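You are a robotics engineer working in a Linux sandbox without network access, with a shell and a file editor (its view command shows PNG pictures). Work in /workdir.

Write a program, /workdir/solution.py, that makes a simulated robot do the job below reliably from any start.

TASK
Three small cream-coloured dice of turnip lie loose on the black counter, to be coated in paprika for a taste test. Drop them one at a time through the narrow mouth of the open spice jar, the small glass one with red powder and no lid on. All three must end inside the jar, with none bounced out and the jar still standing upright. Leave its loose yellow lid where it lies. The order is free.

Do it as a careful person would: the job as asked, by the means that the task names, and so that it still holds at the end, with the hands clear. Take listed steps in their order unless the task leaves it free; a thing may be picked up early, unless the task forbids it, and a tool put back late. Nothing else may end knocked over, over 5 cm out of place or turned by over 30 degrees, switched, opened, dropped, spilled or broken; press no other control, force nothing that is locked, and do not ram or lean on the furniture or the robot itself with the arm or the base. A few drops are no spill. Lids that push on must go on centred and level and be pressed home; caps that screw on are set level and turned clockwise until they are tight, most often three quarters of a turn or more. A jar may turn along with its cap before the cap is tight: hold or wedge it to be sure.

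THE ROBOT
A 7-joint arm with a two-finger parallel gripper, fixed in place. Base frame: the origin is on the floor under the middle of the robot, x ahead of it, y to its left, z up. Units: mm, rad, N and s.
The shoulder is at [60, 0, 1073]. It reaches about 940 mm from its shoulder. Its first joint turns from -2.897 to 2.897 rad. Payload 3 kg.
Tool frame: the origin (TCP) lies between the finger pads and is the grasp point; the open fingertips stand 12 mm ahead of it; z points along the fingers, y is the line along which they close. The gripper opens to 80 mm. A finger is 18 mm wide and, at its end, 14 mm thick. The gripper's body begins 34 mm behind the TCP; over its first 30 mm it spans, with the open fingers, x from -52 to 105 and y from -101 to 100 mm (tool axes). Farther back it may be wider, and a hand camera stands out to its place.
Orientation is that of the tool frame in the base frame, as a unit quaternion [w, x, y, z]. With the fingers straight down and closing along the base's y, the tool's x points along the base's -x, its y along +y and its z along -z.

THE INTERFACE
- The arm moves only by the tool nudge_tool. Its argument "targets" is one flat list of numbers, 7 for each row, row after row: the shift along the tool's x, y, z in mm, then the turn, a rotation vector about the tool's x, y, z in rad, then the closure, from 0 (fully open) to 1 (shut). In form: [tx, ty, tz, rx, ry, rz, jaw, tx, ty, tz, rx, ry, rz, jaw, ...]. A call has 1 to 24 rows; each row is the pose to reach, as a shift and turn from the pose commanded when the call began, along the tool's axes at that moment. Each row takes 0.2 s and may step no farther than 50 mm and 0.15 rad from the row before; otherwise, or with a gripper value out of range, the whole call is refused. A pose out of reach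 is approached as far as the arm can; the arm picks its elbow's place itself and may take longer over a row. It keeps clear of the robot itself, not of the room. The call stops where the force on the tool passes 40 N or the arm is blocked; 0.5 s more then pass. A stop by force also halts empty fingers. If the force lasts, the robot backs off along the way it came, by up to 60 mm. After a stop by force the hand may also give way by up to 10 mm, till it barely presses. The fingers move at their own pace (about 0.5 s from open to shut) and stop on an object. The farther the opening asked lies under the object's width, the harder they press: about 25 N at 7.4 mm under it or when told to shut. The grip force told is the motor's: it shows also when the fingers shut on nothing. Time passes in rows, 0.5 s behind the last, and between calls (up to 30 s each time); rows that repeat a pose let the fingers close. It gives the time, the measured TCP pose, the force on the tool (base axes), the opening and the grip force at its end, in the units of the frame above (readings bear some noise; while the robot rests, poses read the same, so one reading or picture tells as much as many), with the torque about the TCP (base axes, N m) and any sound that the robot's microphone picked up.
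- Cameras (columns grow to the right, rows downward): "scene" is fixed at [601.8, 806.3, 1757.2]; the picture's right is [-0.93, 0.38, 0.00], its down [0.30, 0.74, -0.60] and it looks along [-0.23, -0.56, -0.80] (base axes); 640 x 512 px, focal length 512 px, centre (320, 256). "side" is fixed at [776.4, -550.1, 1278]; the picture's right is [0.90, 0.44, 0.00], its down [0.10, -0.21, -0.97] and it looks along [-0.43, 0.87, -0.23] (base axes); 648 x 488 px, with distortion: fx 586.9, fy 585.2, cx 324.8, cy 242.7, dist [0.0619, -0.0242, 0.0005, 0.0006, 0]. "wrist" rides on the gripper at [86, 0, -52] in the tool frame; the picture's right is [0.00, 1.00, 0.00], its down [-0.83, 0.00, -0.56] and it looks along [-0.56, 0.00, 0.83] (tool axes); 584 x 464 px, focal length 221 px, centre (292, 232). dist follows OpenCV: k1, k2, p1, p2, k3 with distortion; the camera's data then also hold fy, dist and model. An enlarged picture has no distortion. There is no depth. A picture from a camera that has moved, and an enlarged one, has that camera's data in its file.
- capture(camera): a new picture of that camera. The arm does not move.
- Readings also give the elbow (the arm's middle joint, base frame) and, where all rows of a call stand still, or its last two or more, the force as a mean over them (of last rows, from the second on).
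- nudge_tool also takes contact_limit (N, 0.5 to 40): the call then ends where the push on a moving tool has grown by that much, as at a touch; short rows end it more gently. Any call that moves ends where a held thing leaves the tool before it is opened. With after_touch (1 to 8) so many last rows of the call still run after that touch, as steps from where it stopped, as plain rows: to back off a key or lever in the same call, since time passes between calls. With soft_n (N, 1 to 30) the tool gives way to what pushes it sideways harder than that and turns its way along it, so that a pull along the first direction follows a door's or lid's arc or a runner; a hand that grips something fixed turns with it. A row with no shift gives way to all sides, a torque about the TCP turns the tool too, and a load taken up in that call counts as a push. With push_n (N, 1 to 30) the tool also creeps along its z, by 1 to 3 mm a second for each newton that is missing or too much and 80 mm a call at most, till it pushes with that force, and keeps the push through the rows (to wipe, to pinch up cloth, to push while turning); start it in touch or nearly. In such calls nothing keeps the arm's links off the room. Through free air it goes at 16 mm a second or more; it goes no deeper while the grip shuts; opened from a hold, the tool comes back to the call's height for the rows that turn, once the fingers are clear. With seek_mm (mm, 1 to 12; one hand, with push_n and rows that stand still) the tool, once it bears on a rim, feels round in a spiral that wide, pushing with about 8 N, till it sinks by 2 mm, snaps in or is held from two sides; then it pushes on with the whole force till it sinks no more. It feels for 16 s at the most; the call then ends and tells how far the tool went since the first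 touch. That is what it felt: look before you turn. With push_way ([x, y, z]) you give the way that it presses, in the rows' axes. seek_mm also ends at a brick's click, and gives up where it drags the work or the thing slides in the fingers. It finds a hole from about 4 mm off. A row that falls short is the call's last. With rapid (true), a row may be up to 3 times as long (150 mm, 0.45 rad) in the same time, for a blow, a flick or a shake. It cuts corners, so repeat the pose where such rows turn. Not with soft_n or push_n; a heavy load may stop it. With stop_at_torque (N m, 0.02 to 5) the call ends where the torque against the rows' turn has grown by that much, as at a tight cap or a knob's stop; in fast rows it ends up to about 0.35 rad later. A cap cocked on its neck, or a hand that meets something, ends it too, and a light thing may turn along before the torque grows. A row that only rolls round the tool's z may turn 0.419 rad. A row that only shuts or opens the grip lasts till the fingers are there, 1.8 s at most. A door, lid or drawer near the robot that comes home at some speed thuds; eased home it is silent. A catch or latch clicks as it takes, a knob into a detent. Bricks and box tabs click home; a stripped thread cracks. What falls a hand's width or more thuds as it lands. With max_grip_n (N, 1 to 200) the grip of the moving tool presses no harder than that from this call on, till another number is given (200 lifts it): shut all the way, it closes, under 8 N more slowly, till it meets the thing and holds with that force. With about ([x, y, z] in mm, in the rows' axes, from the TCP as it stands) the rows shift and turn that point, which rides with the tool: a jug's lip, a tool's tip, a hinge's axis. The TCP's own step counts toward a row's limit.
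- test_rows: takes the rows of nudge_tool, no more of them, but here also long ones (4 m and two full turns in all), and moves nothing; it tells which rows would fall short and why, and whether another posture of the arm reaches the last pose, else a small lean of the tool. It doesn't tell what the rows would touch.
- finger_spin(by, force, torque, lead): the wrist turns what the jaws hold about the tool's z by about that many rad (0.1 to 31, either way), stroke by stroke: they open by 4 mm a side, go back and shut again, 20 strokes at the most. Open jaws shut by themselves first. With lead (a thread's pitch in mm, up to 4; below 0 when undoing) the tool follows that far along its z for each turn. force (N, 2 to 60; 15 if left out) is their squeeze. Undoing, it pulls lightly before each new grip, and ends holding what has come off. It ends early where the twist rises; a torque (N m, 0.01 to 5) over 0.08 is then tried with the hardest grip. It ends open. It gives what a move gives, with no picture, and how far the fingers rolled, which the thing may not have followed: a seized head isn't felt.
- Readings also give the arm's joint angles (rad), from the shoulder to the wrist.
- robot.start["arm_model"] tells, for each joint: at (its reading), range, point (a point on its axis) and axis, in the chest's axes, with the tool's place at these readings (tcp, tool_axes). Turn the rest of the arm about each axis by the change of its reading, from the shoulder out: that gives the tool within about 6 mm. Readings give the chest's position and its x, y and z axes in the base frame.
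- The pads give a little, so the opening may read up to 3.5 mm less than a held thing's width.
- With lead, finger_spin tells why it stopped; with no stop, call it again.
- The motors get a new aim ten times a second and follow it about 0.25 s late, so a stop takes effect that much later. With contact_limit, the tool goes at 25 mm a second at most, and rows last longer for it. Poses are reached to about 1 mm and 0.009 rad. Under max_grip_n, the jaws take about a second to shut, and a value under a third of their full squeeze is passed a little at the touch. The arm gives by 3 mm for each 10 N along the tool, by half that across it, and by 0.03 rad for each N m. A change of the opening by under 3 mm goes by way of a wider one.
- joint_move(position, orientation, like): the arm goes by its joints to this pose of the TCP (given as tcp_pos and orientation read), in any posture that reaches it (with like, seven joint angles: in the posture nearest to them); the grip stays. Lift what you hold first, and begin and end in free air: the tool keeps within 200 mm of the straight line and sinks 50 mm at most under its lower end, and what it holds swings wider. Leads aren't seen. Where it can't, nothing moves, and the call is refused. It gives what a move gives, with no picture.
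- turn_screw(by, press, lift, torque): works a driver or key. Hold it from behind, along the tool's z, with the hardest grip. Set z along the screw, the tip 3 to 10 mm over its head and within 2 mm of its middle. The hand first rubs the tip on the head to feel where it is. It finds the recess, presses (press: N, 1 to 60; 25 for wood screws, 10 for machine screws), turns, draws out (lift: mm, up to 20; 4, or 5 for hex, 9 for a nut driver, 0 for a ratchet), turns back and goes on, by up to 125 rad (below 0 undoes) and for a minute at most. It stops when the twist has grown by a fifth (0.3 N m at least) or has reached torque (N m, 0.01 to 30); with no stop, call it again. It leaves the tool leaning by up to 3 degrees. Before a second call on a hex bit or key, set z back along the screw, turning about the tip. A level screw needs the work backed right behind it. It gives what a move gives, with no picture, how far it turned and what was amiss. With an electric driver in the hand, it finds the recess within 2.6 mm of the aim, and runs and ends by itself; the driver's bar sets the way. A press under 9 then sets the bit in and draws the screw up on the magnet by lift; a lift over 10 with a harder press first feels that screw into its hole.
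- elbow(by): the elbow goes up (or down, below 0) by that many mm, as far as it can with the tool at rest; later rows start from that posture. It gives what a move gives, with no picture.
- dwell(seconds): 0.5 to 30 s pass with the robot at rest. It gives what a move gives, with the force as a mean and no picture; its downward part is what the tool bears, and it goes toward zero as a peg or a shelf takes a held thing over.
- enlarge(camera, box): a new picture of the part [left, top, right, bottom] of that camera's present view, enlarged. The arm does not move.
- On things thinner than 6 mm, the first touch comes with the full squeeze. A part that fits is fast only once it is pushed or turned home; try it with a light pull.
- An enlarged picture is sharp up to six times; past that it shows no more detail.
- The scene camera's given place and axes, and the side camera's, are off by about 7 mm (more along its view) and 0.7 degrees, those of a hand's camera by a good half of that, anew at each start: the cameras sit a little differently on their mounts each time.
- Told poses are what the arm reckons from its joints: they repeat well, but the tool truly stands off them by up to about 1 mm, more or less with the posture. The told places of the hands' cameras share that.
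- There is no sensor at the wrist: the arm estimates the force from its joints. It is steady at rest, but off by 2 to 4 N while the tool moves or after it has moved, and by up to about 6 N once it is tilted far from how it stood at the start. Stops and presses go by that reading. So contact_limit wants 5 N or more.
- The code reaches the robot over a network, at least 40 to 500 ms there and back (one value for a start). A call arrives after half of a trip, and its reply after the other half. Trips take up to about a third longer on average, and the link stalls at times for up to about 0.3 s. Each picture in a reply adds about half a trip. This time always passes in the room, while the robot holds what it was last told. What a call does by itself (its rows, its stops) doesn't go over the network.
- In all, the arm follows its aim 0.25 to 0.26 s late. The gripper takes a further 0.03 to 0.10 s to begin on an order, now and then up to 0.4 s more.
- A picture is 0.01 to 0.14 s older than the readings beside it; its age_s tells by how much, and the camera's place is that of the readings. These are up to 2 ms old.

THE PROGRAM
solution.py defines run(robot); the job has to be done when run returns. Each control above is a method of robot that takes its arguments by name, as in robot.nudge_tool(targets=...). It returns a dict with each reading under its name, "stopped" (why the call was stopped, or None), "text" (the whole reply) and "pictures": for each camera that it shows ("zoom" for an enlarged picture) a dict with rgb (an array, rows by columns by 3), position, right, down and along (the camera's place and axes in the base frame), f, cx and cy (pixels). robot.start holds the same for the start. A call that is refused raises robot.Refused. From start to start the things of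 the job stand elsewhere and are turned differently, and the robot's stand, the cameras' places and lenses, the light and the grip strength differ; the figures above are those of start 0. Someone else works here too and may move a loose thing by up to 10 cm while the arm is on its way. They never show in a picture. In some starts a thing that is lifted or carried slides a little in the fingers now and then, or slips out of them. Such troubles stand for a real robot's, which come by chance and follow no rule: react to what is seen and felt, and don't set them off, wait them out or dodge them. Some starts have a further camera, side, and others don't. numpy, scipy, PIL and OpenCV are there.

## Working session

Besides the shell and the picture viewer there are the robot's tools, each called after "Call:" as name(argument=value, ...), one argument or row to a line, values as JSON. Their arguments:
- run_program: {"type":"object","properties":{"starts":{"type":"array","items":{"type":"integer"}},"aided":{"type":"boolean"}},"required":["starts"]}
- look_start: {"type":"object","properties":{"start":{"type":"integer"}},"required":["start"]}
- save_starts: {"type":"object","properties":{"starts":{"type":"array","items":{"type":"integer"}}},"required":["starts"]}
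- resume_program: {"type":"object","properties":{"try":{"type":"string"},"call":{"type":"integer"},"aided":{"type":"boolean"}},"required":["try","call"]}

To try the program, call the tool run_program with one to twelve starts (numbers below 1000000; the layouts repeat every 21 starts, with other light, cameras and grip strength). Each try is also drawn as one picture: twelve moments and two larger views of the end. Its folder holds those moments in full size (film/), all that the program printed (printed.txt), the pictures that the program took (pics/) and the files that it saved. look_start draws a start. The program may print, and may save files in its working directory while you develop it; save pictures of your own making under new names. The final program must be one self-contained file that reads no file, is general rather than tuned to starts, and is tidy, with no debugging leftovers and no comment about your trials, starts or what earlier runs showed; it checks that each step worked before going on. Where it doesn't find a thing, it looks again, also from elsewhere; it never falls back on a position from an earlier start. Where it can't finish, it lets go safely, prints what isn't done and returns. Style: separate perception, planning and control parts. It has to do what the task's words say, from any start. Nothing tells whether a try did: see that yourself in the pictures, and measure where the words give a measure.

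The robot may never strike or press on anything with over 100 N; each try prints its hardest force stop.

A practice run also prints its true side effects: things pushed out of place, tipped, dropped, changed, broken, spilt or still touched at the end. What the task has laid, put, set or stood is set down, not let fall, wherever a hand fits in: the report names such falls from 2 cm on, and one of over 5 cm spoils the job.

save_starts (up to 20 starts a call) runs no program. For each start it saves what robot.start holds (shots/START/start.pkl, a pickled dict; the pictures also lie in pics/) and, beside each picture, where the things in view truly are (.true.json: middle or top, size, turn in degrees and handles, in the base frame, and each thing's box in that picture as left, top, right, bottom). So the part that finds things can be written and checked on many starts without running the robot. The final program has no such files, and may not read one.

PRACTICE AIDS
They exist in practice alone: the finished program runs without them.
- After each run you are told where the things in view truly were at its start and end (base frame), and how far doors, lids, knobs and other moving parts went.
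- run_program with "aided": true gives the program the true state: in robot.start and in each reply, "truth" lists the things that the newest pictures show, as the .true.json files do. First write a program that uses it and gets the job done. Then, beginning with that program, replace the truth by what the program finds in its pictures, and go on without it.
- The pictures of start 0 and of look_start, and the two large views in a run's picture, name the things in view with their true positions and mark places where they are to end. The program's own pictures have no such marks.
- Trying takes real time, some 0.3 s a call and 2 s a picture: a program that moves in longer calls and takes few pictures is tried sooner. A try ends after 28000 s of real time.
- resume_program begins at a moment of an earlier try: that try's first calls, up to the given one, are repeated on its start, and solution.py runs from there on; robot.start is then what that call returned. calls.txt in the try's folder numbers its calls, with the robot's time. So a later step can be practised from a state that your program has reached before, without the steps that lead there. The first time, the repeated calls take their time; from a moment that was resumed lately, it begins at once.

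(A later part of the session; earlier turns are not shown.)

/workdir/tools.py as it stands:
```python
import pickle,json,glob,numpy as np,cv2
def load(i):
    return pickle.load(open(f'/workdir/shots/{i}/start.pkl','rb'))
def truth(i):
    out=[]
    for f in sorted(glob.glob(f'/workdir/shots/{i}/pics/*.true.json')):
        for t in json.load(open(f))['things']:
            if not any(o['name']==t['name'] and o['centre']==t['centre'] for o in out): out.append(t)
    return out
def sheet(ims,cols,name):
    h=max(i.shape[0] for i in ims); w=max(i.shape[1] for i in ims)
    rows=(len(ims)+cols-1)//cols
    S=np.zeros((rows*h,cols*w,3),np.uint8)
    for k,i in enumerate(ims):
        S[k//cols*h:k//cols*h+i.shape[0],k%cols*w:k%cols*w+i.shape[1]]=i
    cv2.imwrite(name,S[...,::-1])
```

View /workdir/pics/scene0.png

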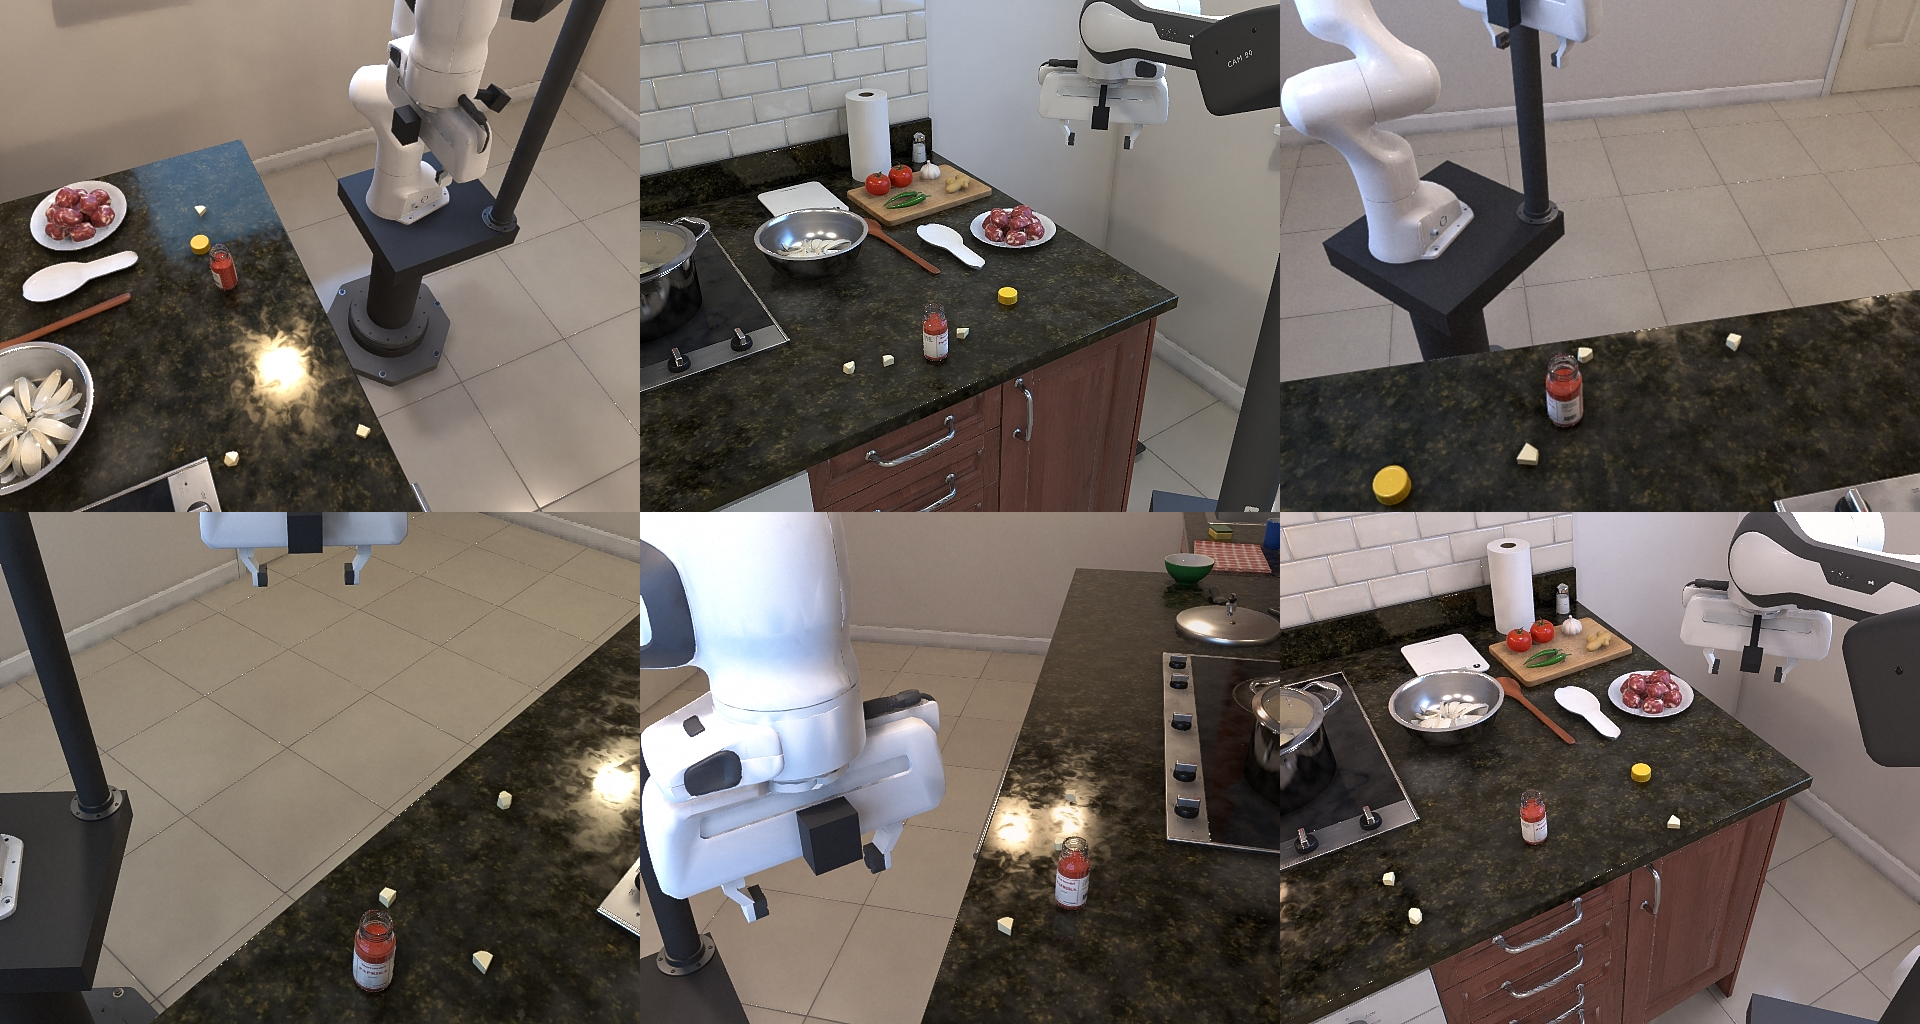

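View /workdir/pics/wrist0.png

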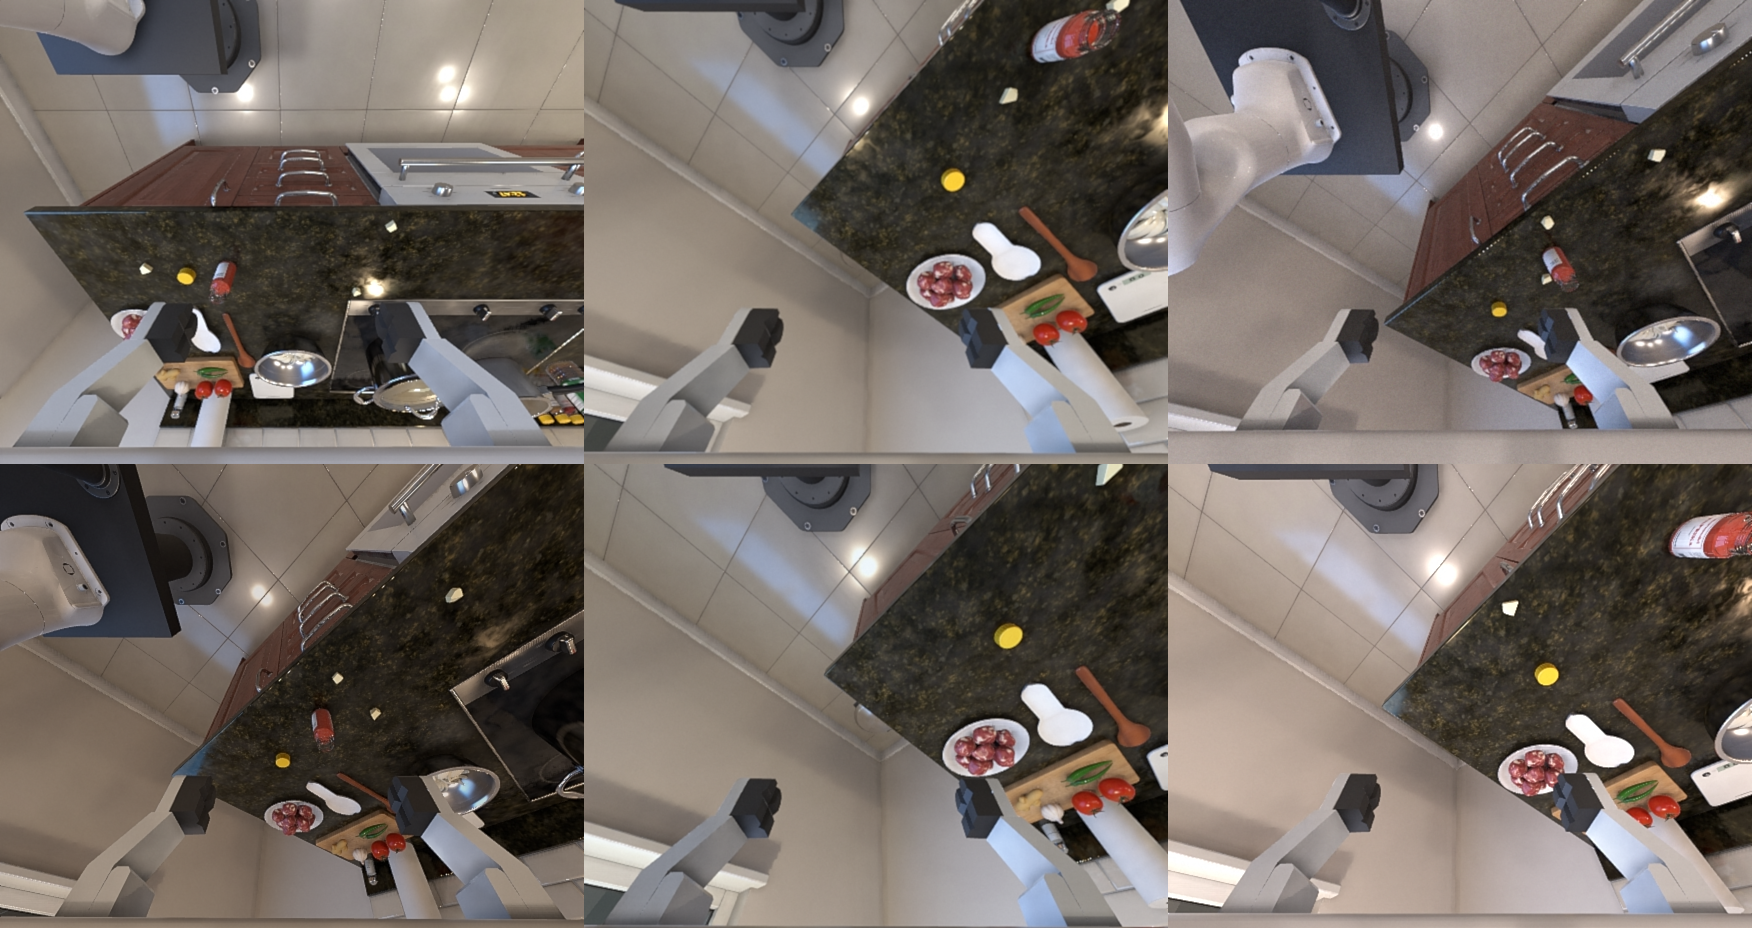

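View /workdir/pics/scene6.png

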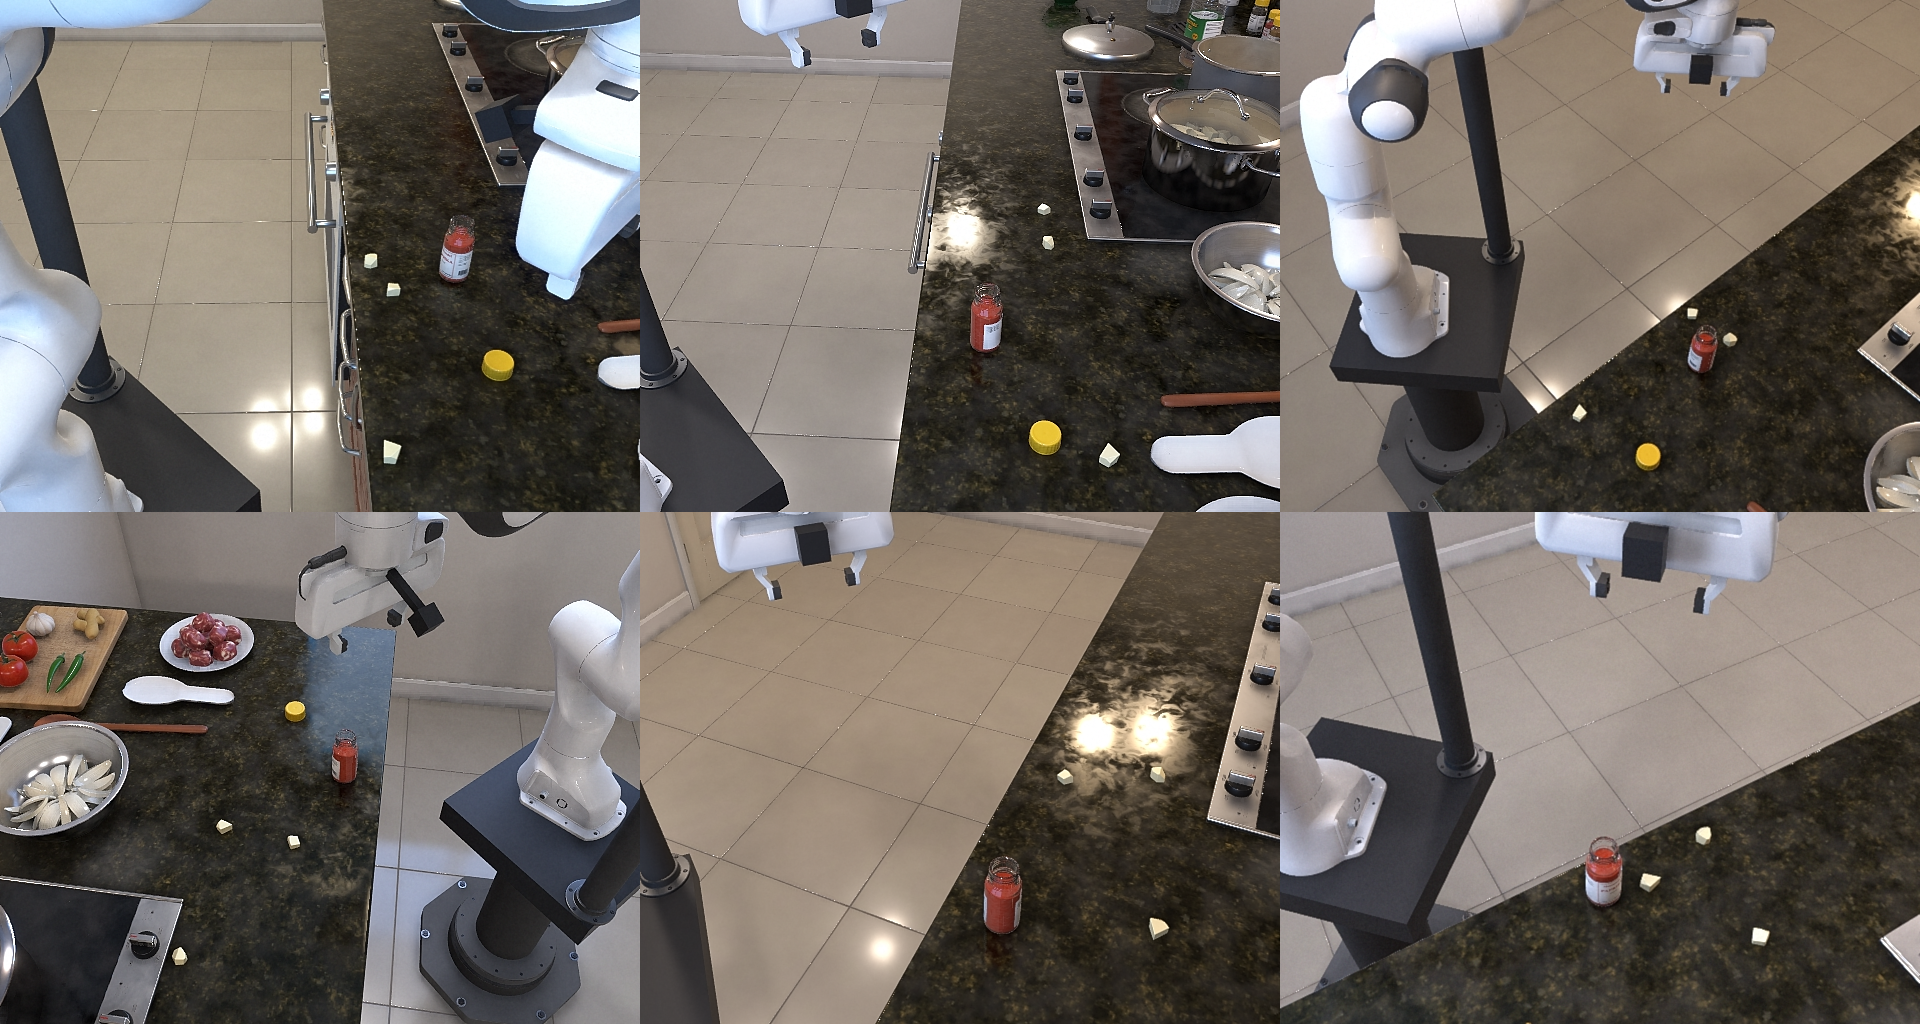

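```bash
cd /workdir; cat > base_explore.py <<'E'
import numpy as np, pickle, cv2
from scipy.spatial.transform import Rotation as Rot
def quat2R(q): return Rot.from_quat([q[1],q[2],q[3],q[0]]).as_matrix()
def down(yaw,tilt=0.0):
    return Rot.from_euler('z',yaw).as_matrix()@np.diag([-1.,1,-1])@Rot.from_euler('y',tilt).as_matrix()
class Arm:
    def __init__(s,robot):
        s.r=robot; s.last=robot.start; s.jaw=0.0; s.log=[]
    @property
    def p(s): return np.array(s.last['tcp_pos'],float)
    @property
    def R(s): return quat2R(s.last['orientation'])
    def move(s,p,R,jaw=None,step=40,**kw):
        if jaw is not None: s.jaw=jaw
        for _ in range(5):
            d=s.R.T@(np.array(p,float)-s.p); w=Rot.from_matrix(s.R.T@R).as_rotvec()
            n=max(1,int(np.ceil(max(np.linalg.norm(d)/step,np.linalg.norm(w)/0.14))))
            rows=[list(d*k/n)+list(w*k/n)+[s.jaw] for k in range(1,min(n,23)+1)]
            rows.append(rows[-1])
            s.last=s.r.nudge_tool(targets=[float(x) for r in rows for x in r],**kw)
            if n<=23 or s.last['stopped']: break
        print('move',np.round(p,1),'->',s.p,'err',np.round(s.p-p,2),np.round(Rot.from_matrix(s.R.T@R).as_rotvec(),4),s.last['stopped'],s.last['t'],list(s.last['pictures']),s.last['gripper_width'],s.last['ft_force'])
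        return s.last
    def zoom(s,pt,half,cam='wrist',tag=''):
        if cam=='wrist':
            c=s.p+s.R@np.array([86,0,-52.]); r=s.R@np.array([0,1,0.]); d=s.R@np.array([-.826,0,-.563]); a=s.R@np.array([-.563,0,.826]); f,cx,cy=221.3,292,232
        else:
            P=s.r.start['pictures'][cam]; c,r,d,a,f,cx,cy=[P[k] for k in('position','right','down','along','f','cx','cy')]
        v=np.array(pt)-c; u=cx+f*(v@r)/(v@a); w=cy+f*(v@d)/(v@a); h=f*half/(v@a)
        o=s.r.enlarge(camera=cam,box=[int(u-h),int(w-h),int(u+h),int(w+h)])
        z=o['pictures']['zoom']; print('zoom',tag,[int(u-h),int(w-h),int(u+h),int(w+h)],{k:(x.shape if k=='rgb' else x) for k,x in z.items()},o.get('t'))
        s.log.append(dict(tag=tag,pic=z,p=s.p,R=s.R,truth=o.get('truth'),w=s.last['gripper_width']))
        return z
E
cat base_explore.py > solution.py; cat >> solution.py <<'E'
def run(robot):
    A=Arm(robot)
    T=robot.start['truth']; print(T)
    T=T['things'] if isinstance(T,dict) else T
    jar=[np.array(t['centre']) for t in T if t['name']=='paprika jar'][0]
    dice=[t for t in T if t['name']=='turnip chunk']
    top=jar+[0,0,50]
    az=np.arctan2(jar[1],jar[0]-60)
    R=down(az)
    A.move(top+[0,0,120]-R@[86,0,0],R); print(A.last['text']); A.zoom(top,35,tag='jar above')
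    A.move(top+[0,0,40],R); A.zoom(top,35,tag='jar 40')
    A.move(top+[0,0,16],R,jaw=0.72); A.zoom(top,45,tag='jar 16')
    A.zoom(top,60,'side',tag='side'); A.zoom(top,60,'scene',tag='scene')
    A.move(top+[0,0,100],R,jaw=0)
    for t in dice:
        c=np.array(t['centre']); R=down(np.arctan2(c[1],c[0]-60))
        A.move(c+[0,0,160],R)
        A.move(c+[0,0,60]-R@[86,0,0],R); A.zoom(c,25,tag='die above')
        A.move(c+[0,0,40],R); A.zoom(c,25,tag='die oblique')
        A.move(c+[0,0,160],R)
    pickle.dump(A.log,open('log.pkl','wb'))
E
```

```text
(no output)
```

Call:
run_program(
  starts=[0],
  aided=true,
)

```text
start 0: the program ran to its end; ended at 32 s after 27 calls; force stops 0; side effects: none; picture: runs/003_start0/film.png
truly, at the start (base frame, mm): turnip chunk middle [643.0, 538.0, 918.0], turned -46.0 degrees; paprika jar middle [555.0, 206.0, 960.0], turned 19.0 degrees; turnip chunk middle [434.0, 578.0, 917.0], turned -77.0 degrees; turnip chunk middle [554.0, 6.0, 918.0], turned -170.0 degrees
truly, at the end (base frame, mm): turnip chunk middle [643.0, 538.0, 918.0], turned -46.0 degrees; paprika jar middle [555.0, 206.0, 960.0], turned 19.0 degrees; turnip chunk middle [434.0, 578.0, 917.0], turned -77.0 degrees; turnip chunk middle [554.0, 6.0, 918.0], turned -170.0 degrees; lid middle [580.0, 100.0, 919.0], turned -90.0 degrees; lamb piece middle [755.0, -49.0, 932.0], turned -120.0 degrees; lamb piece middle [776.0, -74.0, 952.0], turned -88.0 degrees; lamb piece middle [754.0, -101.0, 933.0], turned -60.0 degrees; lamb piece middle [798.0, -21.0, 930.0], turned 180.0 degrees; lamb piece middle [819.0, -48.0, 958.0], turned 151.0 degrees; lamb piece middle [799.0, -76.0, 932.0], turned 28.0 degrees; side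 plate middle [800.0, -75.0, 920.0], turned -90.0 degrees; lamb piece middle [816.0, -106.0, 951.0], turned 41.0 degrees; lamb piece middle [801.0, -127.0, 931.0], turned 2.0 degrees; spoon rest middle [815.0, 85.0, 924.0], turned 3.0 degrees; lamb piece middle [846.0, -48.0, 932.0], turned 119.0 degrees
truly, parts that move: top utensil unit drawer slides from 0 (shut) to 475 (open) mm: 0 at the start, 0 to 0 on the way, 0 at the end; front right knob turns from 0 (shut) to 240 (open) degrees: 0 at the start, 0 to 0 on the way, 0 at the end; back right knob turns from 0 (shut) to 240 (open) degrees: 0 at the start, 0 to 0 on the way, 0 at the end; oven temperature dial turns from 0 (shut) to 260 (open) degrees: 0 at the start, 0 to 0 on the way, 0 at the end; warming knob turns from 0 (shut) to 240 (open) degrees: 0 at the start, 0 to 0 on the way, 0 at the end; second utensil unit drawer slides from 0 (shut) to 475 (open) mm: 0 at the start, 0 to 0 on the way, 0 at the end
, 'along': array([ 0.4121,  0.3809, -0.8277]), 'f': 1153.8, 'cx': 294.6, 'cy': 46.9, 'age_s': 0.028, 'rgb': (464, 584, 3)} None
move [ 643.  538. 1078.] -> [ 641.3  536.  1017.7] err [ -1.7  -2.  -60.3] [ 0.0026 -0.0011 -0.0025] None 15.8 [] 79.5 [-1.3, 0.7, 0.3]
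move [ 434.  578. 1077.] -> [ 433.4  577.5 1076.6] err [-0.6 -0.5 -0.4] [0.     0.     0.0006] None 18.3 [] 79.5 [-1.6, -1.4, 1.7]
move [480.7 650.2 977. ] -> [480.9 650.4 977.1] err [0.18 0.2  0.1 ] [ 0.001  -0.0018  0.0006] None 19.9 [] 79.5 [-2.4, 0.4, 0.7]
zoom die above [232, 20, 351, 140] {'position': array([ 433.8,  578. , 1030.4]), 'right': array([-8.394e-01,  5.436e-01,  3.000e-04]), 'down': array([0.4494, 0.694 , 0.5624]), 'along': array([ 0.3056,  0.4722, -0.8268]), 'f': 855.7, 'cx': 293.9, 'cy': 819.7, 'age_s': 0.027, 'rgb': (464, 584, 3)} None
move [434. 578. 957.] -> [434.3 577.7 957.4] err [ 0.3 -0.3  0.4] [-0.001   0.0018  0.0006] None 21.6 [] 79.5 [-0.7, 0.0, 0.3]
zoom die oblique [248, 221, 337, 310] {'position': array([ 386.9,  505.5, 1009.8]), 'right': array([-0.8394,  0.5434, -0.    ]), 'down': array([0.4492, 0.6938, 0.5629]), 'along': array([ 0.3059,  0.4725, -0.8265]), 'f': 1153.8, 'cx': 289.4, 'cy': 57.3, 'age_s': 0.056, 'rgb': (464, 584, 3)} None
move [ 434.  578. 1077.] -> [ 434.1  578.5 1076.5] err [ 0.1  0.5 -0.5] [0.     0.     0.0006] None 23.3 [] 79.5 [-2.9, 0.3, 1.8]
move [ 554.    6. 1078.] -> [ 553.5    5.6 1077.7] err [-0.5 -0.4 -0.3] [0.002  0.004  0.0019] None 27.2 [] 79.5 [-1.8, 0.5, 2.0]
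move [640.   7. 978.] -> [639.9   6.9 977.9] err [-0.09 -0.14 -0.1 ] [ 0.     -0.004  -0.0041] None 28.8 [] 79.5 [-2.6, -0.9, 1.3]
zoom die above [231, 22, 351, 141] {'position': array([ 553.1,    6.3, 1030.9]), 'right': array([-7.1e-03,  1.0e+00,  6.0e-04]), 'down': array([0.8279, 0.0056, 0.5609]), 'along': array([ 0.5609,  0.0045, -0.8278]), 'f': 862.9, 'cx': 295.9, 'cy': 818.8, 'age_s': 0.024, 'rgb': (464, 584, 3)} None
move [554.   6. 958.] -> [554.    6.  958.2] err [0.  0.  0.2] [-0.      0.002   0.0039] None 30.5 [] 79.5 [-3.5, -0.4, 0.9]
zoom die oblique [247, 221, 336, 310] {'position': array([ 467. ,    4.6, 1010.7]), 'right': array([-1.600e-02,  9.999e-01,  2.000e-04]), 'down': array([0.8261, 0.0132, 0.5634]), 'along': array([ 0.5633,  0.0092, -0.8262]), 'f': 1153.8, 'cx': 294.6, 'cy': 57.3, 'age_s': 0.053, 'rgb': (464, 584, 3)} None
move [ 554.    6. 1078.] -> [ 553.5    6.  1078.4] err [-0.5  0.   0.4] [-0.      0.002  -0.0061] None 32.4 [] 79.5 [-1.1, 0.5, 0.4]
```

```bash
cd /workdir; ls -R runs/003_start0 | head -60; cut -c1-420 runs/003_start0/printed.txt | head -50; cat runs/003_start0/calls.txt | cut -c1-150 | head; python3 -c "
from tools import *
L=pickle.load(open('runs/003_start0/log.pkl','rb'))
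sheet([l['pic']['rgb'] for l in L[:6]],3,'pics/a.png')
sheet([l['pic']['rgb'] for l in L[5:]],3,'pics/b.png')
"
```

```text
runs/003_start0:
calls.txt
film
film.png
log.pkl
pics
printed.txt
solution.py

runs/003_start0/film:
00_0s.png
01_7s.png
02_7s.png
03_12s.png
04_12s.png
05_18s.png
06_18s.png
07_23s.png
08_23s.png
09_29s.png
10_29s.png
11_32s.png

runs/003_start0/pics:
000_scene.json
000_scene.png
000_side.json
000_side.png
000_wrist.json
000_wrist.png
002_zoom.json
002_zoom.png
004_zoom.json
004_zoom.png
007_zoom.json
007_zoom.png
008_zoom.json
008_zoom.png
009_zoom.json
009_zoom.png
014_zoom.json
014_zoom.png
016_zoom.json
016_zoom.png
021_zoom.json
021_zoom.png
023_zoom.json
023_zoom.png
029_zoom.json
029_zoom.png
031_zoom.json
031_zoom.png
[{'name': 'turnip chunk', 'centre': [643.0, 538.0, 918.0], 'size': [21.0, 22.0, 16.0], 'yaw': -46.0, 'tilt': 0, 'foot_top_z': [910.0, 926.0]}, {'name': 'paprika jar', 'centre': [555.0, 206.0, 960.0], 'size': [43.0, 43.0, 100.0], 'yaw': 19.0, 'tilt': 0, 'foot_top_z': [910.0, 1010.0]}, {'name': 'turnip chunk', 'centre': [434.0, 578.0, 917.0], 'size': [21.0, 24.0, 14.0], 'yaw': -77.0, 'tilt': 0, 'foot_top_z': [910.0, 92
move [ 634.4  239.  1130. ] -> [ 634.8  239.3 1130.1] err [0.4  0.26 0.1 ] [-0.0039 -0.0008  0.0024] None 3.0 [] 80.1 [0.0, 0.2, -1.3]
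t: 3.0
tcp_pos: [634.8, 239.3, 1130.1]
orientation: [0.0, -0.197, 0.98, -0.002]
ft_force: [0.0, 0.2, -1.3]
wrist_torque: [-0.06, -0.07, -0.01]
gripper_width: 80.1
finger_force: 0.0
joint angles: [0.677, 0.206, -0.312, 1.66, 0.061, 1.285, -0.042]
elbow: [185.9, 69.0, 1366.0]
joints allow a turn about the tool's z of: [2.094, -3.665]
chest position: [0.1, -0.0, 1073.0]
chest axes: [[1.0, -0.0001, 0.0], [0.0001, 1.0, 0.0], [0.0, 0.0, 1.0]]
zoom jar above [238, 25, 347, 135] {'position': array([ 554.3,  206.1, 1182.6]), 'right': array([-0.386 ,  0.9225, -0.0043]), 'down': array([0.7612, 0.3212, 0.5633]), 'along': array([ 0.521 ,  0.2142, -0.8263]), 'f': 933.5, 'cx': 289.9, 'cy': 873.2, 'age_s': 0.025, 'rgb': (464, 584, 3)} None
move [ 555.  206. 1050.] -> [ 554.2  206.2 1049.7] err [-0.8  0.2 -0.3] [0.0012 0.0043 0.    ] None 4.8 [] 80.1 [-2.2, -0.2, 0.4]
zoom jar 40 [228, 204, 353, 329] {'position': array([ 474.2,  172.8, 1102. ]), 'right': array([-0.3846,  0.9231,  0.0017]), 'down': array([0.7611, 0.3161, 0.5664]), 'along': array([ 0.5223,  0.2191, -0.8241]), 'f': 821.5, 'cx': 297.6, 'cy': 103.9, 'age_s': 0.054, 'rgb': (464, 584, 3)} None
move [ 555.  206. 1026.] -> [ 555.5  205.8 1026.3] err [ 0.5 -0.2  0.3] [0.002  0.0004 0.    ] None 6.6 [] 22.5 [-1.9, -1.4, 2.6]
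zoom jar 16 [197, 205, 387, 395] {'position': array([ 475.3,  172.8, 1078.6]), 'right': array([-0.3847,  0.923 ,  0.0029]), 'down': array([0.7635, 0.3163, 0.5631]), 'along': array([ 0.5188,  0.2188, -0.8265]), 'f': 540.5, 'cx': 292.0, 'cy': 65.9, 'age_s': 0.049, 'rgb': (464, 584, 3)} None
zoom side [376, 258, 463, 344] {'position': array([ 776.4, -550.1, 1278. ]), 'right': array([0.8987, 0.4385, 0.    ]), 'down': array([ 0.1009, -0.2067, -0.9732]), 'along': array([-0.4267,  0.8746, -0.23  ]), 'f': 3323.5, 'cx': -210.5, 'cy': -86.6, 'age_s': 0.113, 'rgb': (488, 648, 3)} None
zoom scene [187, 219, 252, 285] {'position': array([ 601.8,  806.3, 1757.2]), 'right': array([-0.9258,  0.378 ,  0.    ]), 'down': array([ 0.3014,  0.7384, -0.6033]), 'along': array([-0.228 , -0.5585, -0.7975]), 'f': 3969.6, 'cx': 1099.6, 'cy': 287.0, 'age_s': 0.067, 'rgb': (512, 640, 3)} None
move [ 555.  206. 1110.] -> [ 554.8  206.  1110.1] err [-0.2  0.   0.1] [ 0.0004 -0.002   0.    ] None 8.7 [] 79.5 [-0.6, 0.5, 1.2]
move [ 643.  538. 1078.] -> [ 637.7  517.3 1079.3] err [ -5.3 -20.7   1.3] [-0.0007  0.0019 -0.0195] None 11.4 [] 79.5 [-0.7, 1.1, -0.6]
move [706.2 596.3 978. ] -> [ 637.6  517.2 1077.8] err [-68.6  -79.12  99.8 ] [-0.0007  0.0019 -0.0214] None 12.3 [] 79.5 [-1.6, 0.4, -0.1]
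zoom die above [279, 176, 327, 223] {'position': array([ 572.7,  459.9, 1130.2]), 'right': array([-0.6628,  0.7488, -0.001 ]), 'down': array([0.6179, 0.5477, 0.5642]), 'along': array([ 0.423 ,  0.3734, -0.8256]), 'f': 2184.8, 'cx': 183.4, 'cy': 552.9, 'age_s': 0.027, 'rgb': (464, 584, 3)} None
move [643. 538. 958.] -> [642.3 537.5 957.5] err [-0.7 -0.5 -0.5] [ 0.0015 -0.0037 -0.0025] None 14.3 [] 79.5 [-2.9, -1.6, 1.2]
zoom die oblique [247, 223, 336, 312] {'position': array([ 578.7,  479.3, 1011.1]), 'right': array([-0.676 ,  0.7369,  0.0025]), 'down': array([0.6109, 0.5585, 0.5612]), 'along': array([ 0.4121,  0.3809, -0.8277]), 'f': 1153.8, 'cx': 294.6, 'cy': 46.9, 'age_s': 0.028, 'rgb': (464, 584, 3)} None
move [ 643.  538. 1078.] -> [ 641.3  536.  1017.7] err [ -1.7  -2.  -60.3] [ 0.0026 -0.0011 -0.0025] None 15.8 [] 79.5 [-1.3, 0.7, 0.3]
move [ 434.  578. 1077.] -> [ 433.4  577.5 1076.6] err [-0.6 -0.5 -0.4] [0.     0.     0.0006] None 18.3 [] 79.5 [-1.6, -1.4, 1.7]
move [480.7 650.2 977. ] -> [480.9 650.4 977.1] err [0.18 0.2  0.1 ] [ 0.001  -0.0018  0.0006] None 19.9 [] 79.5 [-2.4, 0.4, 0.7]
zoom die above [232, 20, 351, 140] {'position': array([ 433.8,  578. , 1030.4]), 'right': array([-8.394e-01,  5.436e-01,  3.000e-04]), 'down': array([0.4494, 0.694 , 0.5624]), 'along': array([ 0.3056,  0.4722, -0.8268]), 'f': 855.7, 'cx': 293.9, 'cy': 819.7, 'age_s': 0.027, 'rgb': (464, 584, 3)} None
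move [434. 578. 957.] -> [434.3 577.7 957.4] err [ 0.3 -0.3  0.4] [-0.001   0.0018  0.0006] None 21.6 [] 79.5 [-0.7, 0.0, 0.3]
zoom die oblique [248, 221, 337, 310] {'position': array([ 386.9,  505.5, 1009.8]), 'right': array([-0.8394,  0.5434, -0.    ]), 'down': array([0.4492, 0.6938, 0.5629]), 'along': array([ 0.3059,  0.4725, -0.8265]), 'f': 1153.8, 'cx': 289.4, 'cy': 57.3, 'age_s': 0.056, 'rgb': (464, 584, 3)} None
move [ 434.  578. 1077.] -> [ 434.1  578.5 1076.5] err [ 0.1  0.5 -0.5] [0.     0.     0.0006] None 23.3 [] 79.5 [-2.9, 0.3, 1.8]
move [ 554.    6. 1078.] -> [ 553.5    5.6 1077.7] err [-0.5 -0.4 -0.3] [0.002  0.004  0.0019] None 27.2 [] 79.5 [-1.8, 0.5, 2.0]
move [640.   7. 978.] -> [639.9   6.9 977.9] err [-0.09 -0.14 -0.1 ] [ 0.     -0.004  -0.0041] None 28.8 [] 79.5 [-2.6, -0.9, 1.3]
zoom die above [231, 22, 351, 141] {'position': array([ 553.1,    6.3, 1030.9]), 'right': array([-7.1e-03,  1.0e+00,  6.0e-04]), 'down': array([0.8279, 0.0056, 0.5609]), 'along': array([ 0.5609,  0.0045, -0.8278]), 'f': 862.9, 'cx': 295.9, 'cy': 818.8, 'age_s': 0.024, 'rgb': (464, 584, 3)} None
move [554.   6. 958.] -> [554.    6.  958.2] err [0.  0.  0.2] [-0.      0.002   0.0039] None 30.5 [] 79.5 [-3.5, -0.4, 0.9]
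zoom die oblique [247, 221, 336, 310] {'position': array([ 467. ,    4.6, 1010.7]), 'right': array([-1.600e-02,  9.999e-01,  2.000e-04]), 'down': array([0.8261, 0.0132, 0.5634]), 'along': array([ 0.5633,  0.0092, -0.8262]), 'f': 1153.8, 'cx': 294.6, 'cy': 57.3, 'age_s': 0.053, 'rgb': (464, 584, 3)} None
move [ 554.    6. 1078.] -> [ 553.5    6.  1078.4] err [-0.5  0.   0.4] [-0.      0.002  -0.0061] None 32.4 [] 79.5 [-1.1, 0.5, 0.4]
1 3.0 s nudge_tool
2 3.3 s enlarge
3 4.8 s nudge_tool
4 4.9 s enlarge
5 6.6 s nudge_tool
6 6.7 s enlarge
7 6.9 s enlarge
8 7.2 s enlarge
9 8.7 s nudge_tool
10 11.4 s nudge_tool
```

View /workdir/pics/a.png

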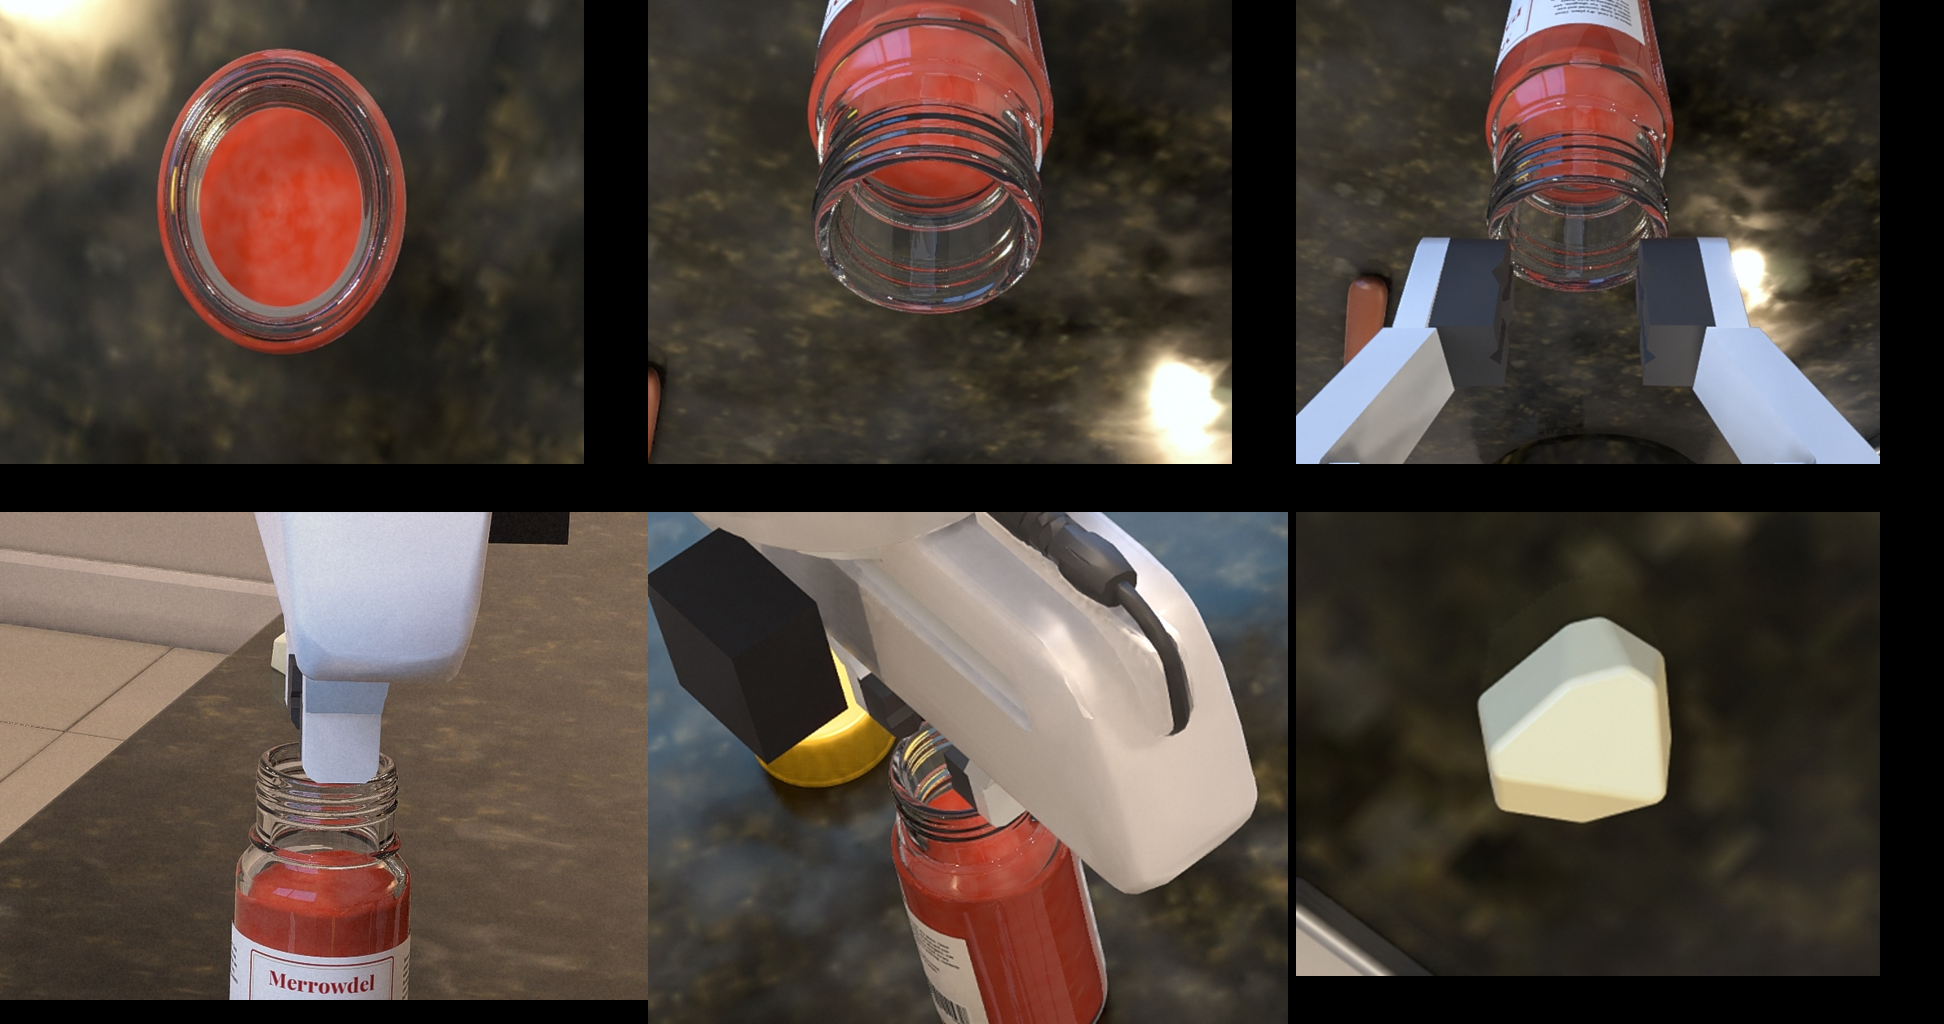

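View /workdir/pics/b.png

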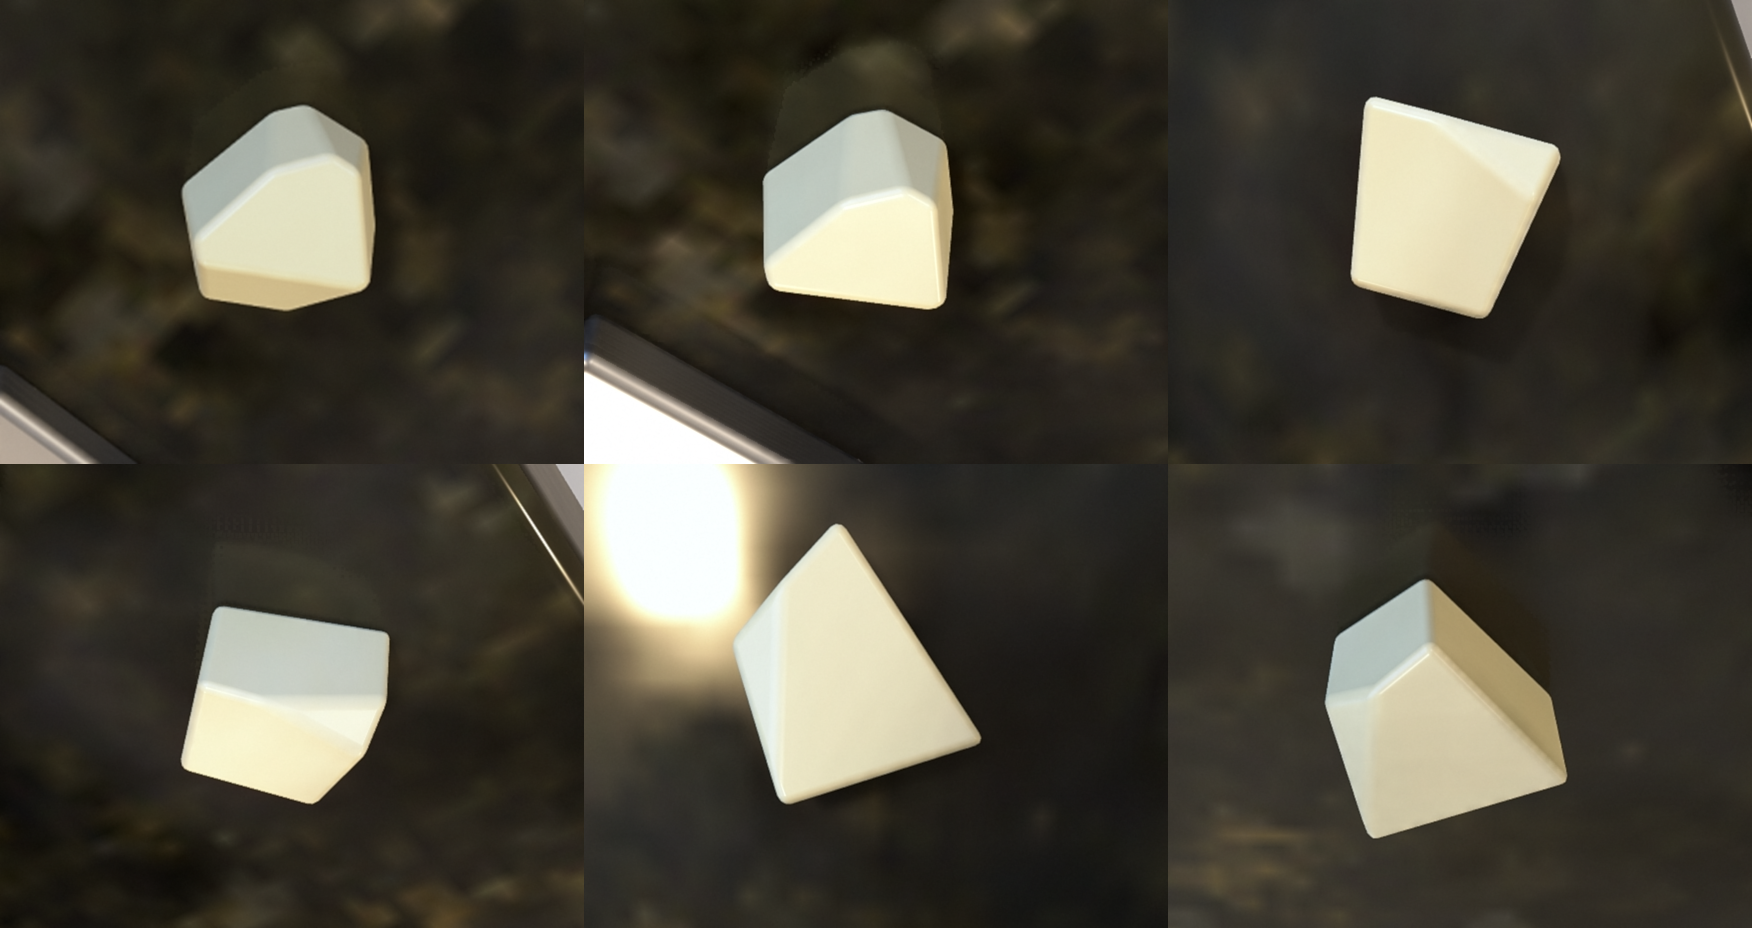

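```bash
cd /workdir; sed -i "s/^        print('move'/        s.quiet or print('move'/; s/print('zoom',tag/s.quiet or print('zoom',tag/; s/s.log=\[\]/s.log=[]; s.quiet=True/" base_explore.py
cat >> base_explore.py <<'E'
    def snap(s,tag='',cam='wrist'):
        o=s.r.capture(camera=cam); z=o['pictures'][cam]
        s.log.append(dict(tag=tag,pic=z,p=s.p,R=s.R,truth=o.get('truth'),w=s.last['gripper_width'],q=s.last['joint angles'],keys=list(o)))
        return z
E
cat base_explore.py > solution.py; cat >> solution.py <<'E'
def run(robot):
    A=Arm(robot)
    P=robot.start['pictures']['side']
    p=np.array([480,50,1230.]); v=p-P['position']; a=np.arctan2(v[1],v[0])
    for yaw,jaw in((a-np.pi/2,0),(a,0),(a-np.pi,0.5)):
        if jaw: A.move(p,down(a-np.pi/2))
        A.move(p,down(yaw),jaw=jaw); A.move(p,down(yaw)); A.zoom(p+[0,0,55],115,'side',tag='hand')
    A.move(p,down(a-np.pi/2),jaw=0)
    c=np.array([530,330,1100.])
    for yaw,tilt,dz in((0,0,0),(1.0,0,0),(2.0,0,0),(3.0,0,0),(3.0,0.4,0),(1.5,0.4,50),(0,0.4,-30),(-1.0,0,0),(-1,0.3,80)):
        A.move(c+[0,0,dz],down(0.6+yaw,tilt)); A.snap('cal')
    print(A.log[-1]['keys'])
    print(robot.test_rows(targets=[500,0,0,0,0,0,0]))
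    pickle.dump(A.log,open('log.pkl','wb'))
E
```

```text
(no output)
```

Call:
run_program(
  starts=[0],
  aided=true,
)

```text
start 0: the program crashed; ended at 4 s after 3 calls; force stops 0; side effects: none; picture: runs/004_start0/film.png
truly, at the start (base frame, mm): turnip chunk middle [643.0, 538.0, 918.0], turned -46.0 degrees; paprika jar middle [555.0, 206.0, 960.0], turned 19.0 degrees; turnip chunk middle [434.0, 578.0, 917.0], turned -77.0 degrees; turnip chunk middle [554.0, 6.0, 918.0], turned -170.0 degrees
truly, at the end (base frame, mm): turnip chunk middle [643.0, 538.0, 918.0], turned -46.0 degrees; paprika jar middle [555.0, 206.0, 960.0], turned 19.0 degrees; turnip chunk middle [434.0, 578.0, 917.0], turned -77.0 degrees; turnip chunk middle [554.0, 6.0, 918.0], turned -170.0 degrees; lid middle [580.0, 100.0, 919.0], turned -90.0 degrees; lamb piece middle [755.0, -49.0, 932.0], turned -120.0 degrees; lamb piece middle [776.0, -74.0, 952.0], turned -88.0 degrees; lamb piece middle [754.0, -101.0, 933.0], turned -60.0 degrees; lamb piece middle [798.0, -21.0, 930.0], turned 180.0 degrees; lamb piece middle [819.0, -48.0, 958.0], turned 151.0 degrees
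Traceback (most recent call last):
  File "solution.py", line 44, in run
    A.move(p,down(yaw),jaw=jaw); A.move(p,down(yaw)); A.zoom(p+[0,0,55],115,'side',tag='hand')
                                                      ~~~~~~^^^^^^^^^^^^^^^^^^^^^^^^^^^^^^^^^^
  File "solution.py", line 30, in zoom
    o=s.r.enlarge(camera=cam,box=[int(u-h),int(w-h),int(u+h),int(w+h)])
Refused: -6 is not a number from 0 to 488
```

```bash
cd /workdir; python3 - <<'E'
for f in('base_explore.py','solution.py'):
    s=open(f).read()
    s=s.replace("o=s.r.enlarge(camera=cam,box=[int(u-h),int(w-h),int(u+h),int(w+h)])","H,W=s.r.start['pictures'][cam]['rgb'].shape[:2]; o=s.r.enlarge(camera=cam,box=[max(0,int(u-h)),max(0,int(w-h)),min(W,int(u+h)),min(H,int(w+h))])")
    s=s.replace("p=np.array([480,50,1230.])","p=np.array([480,50,1200.])")
    open(f,'w').write(s)
E
```

```text
(no output)
```

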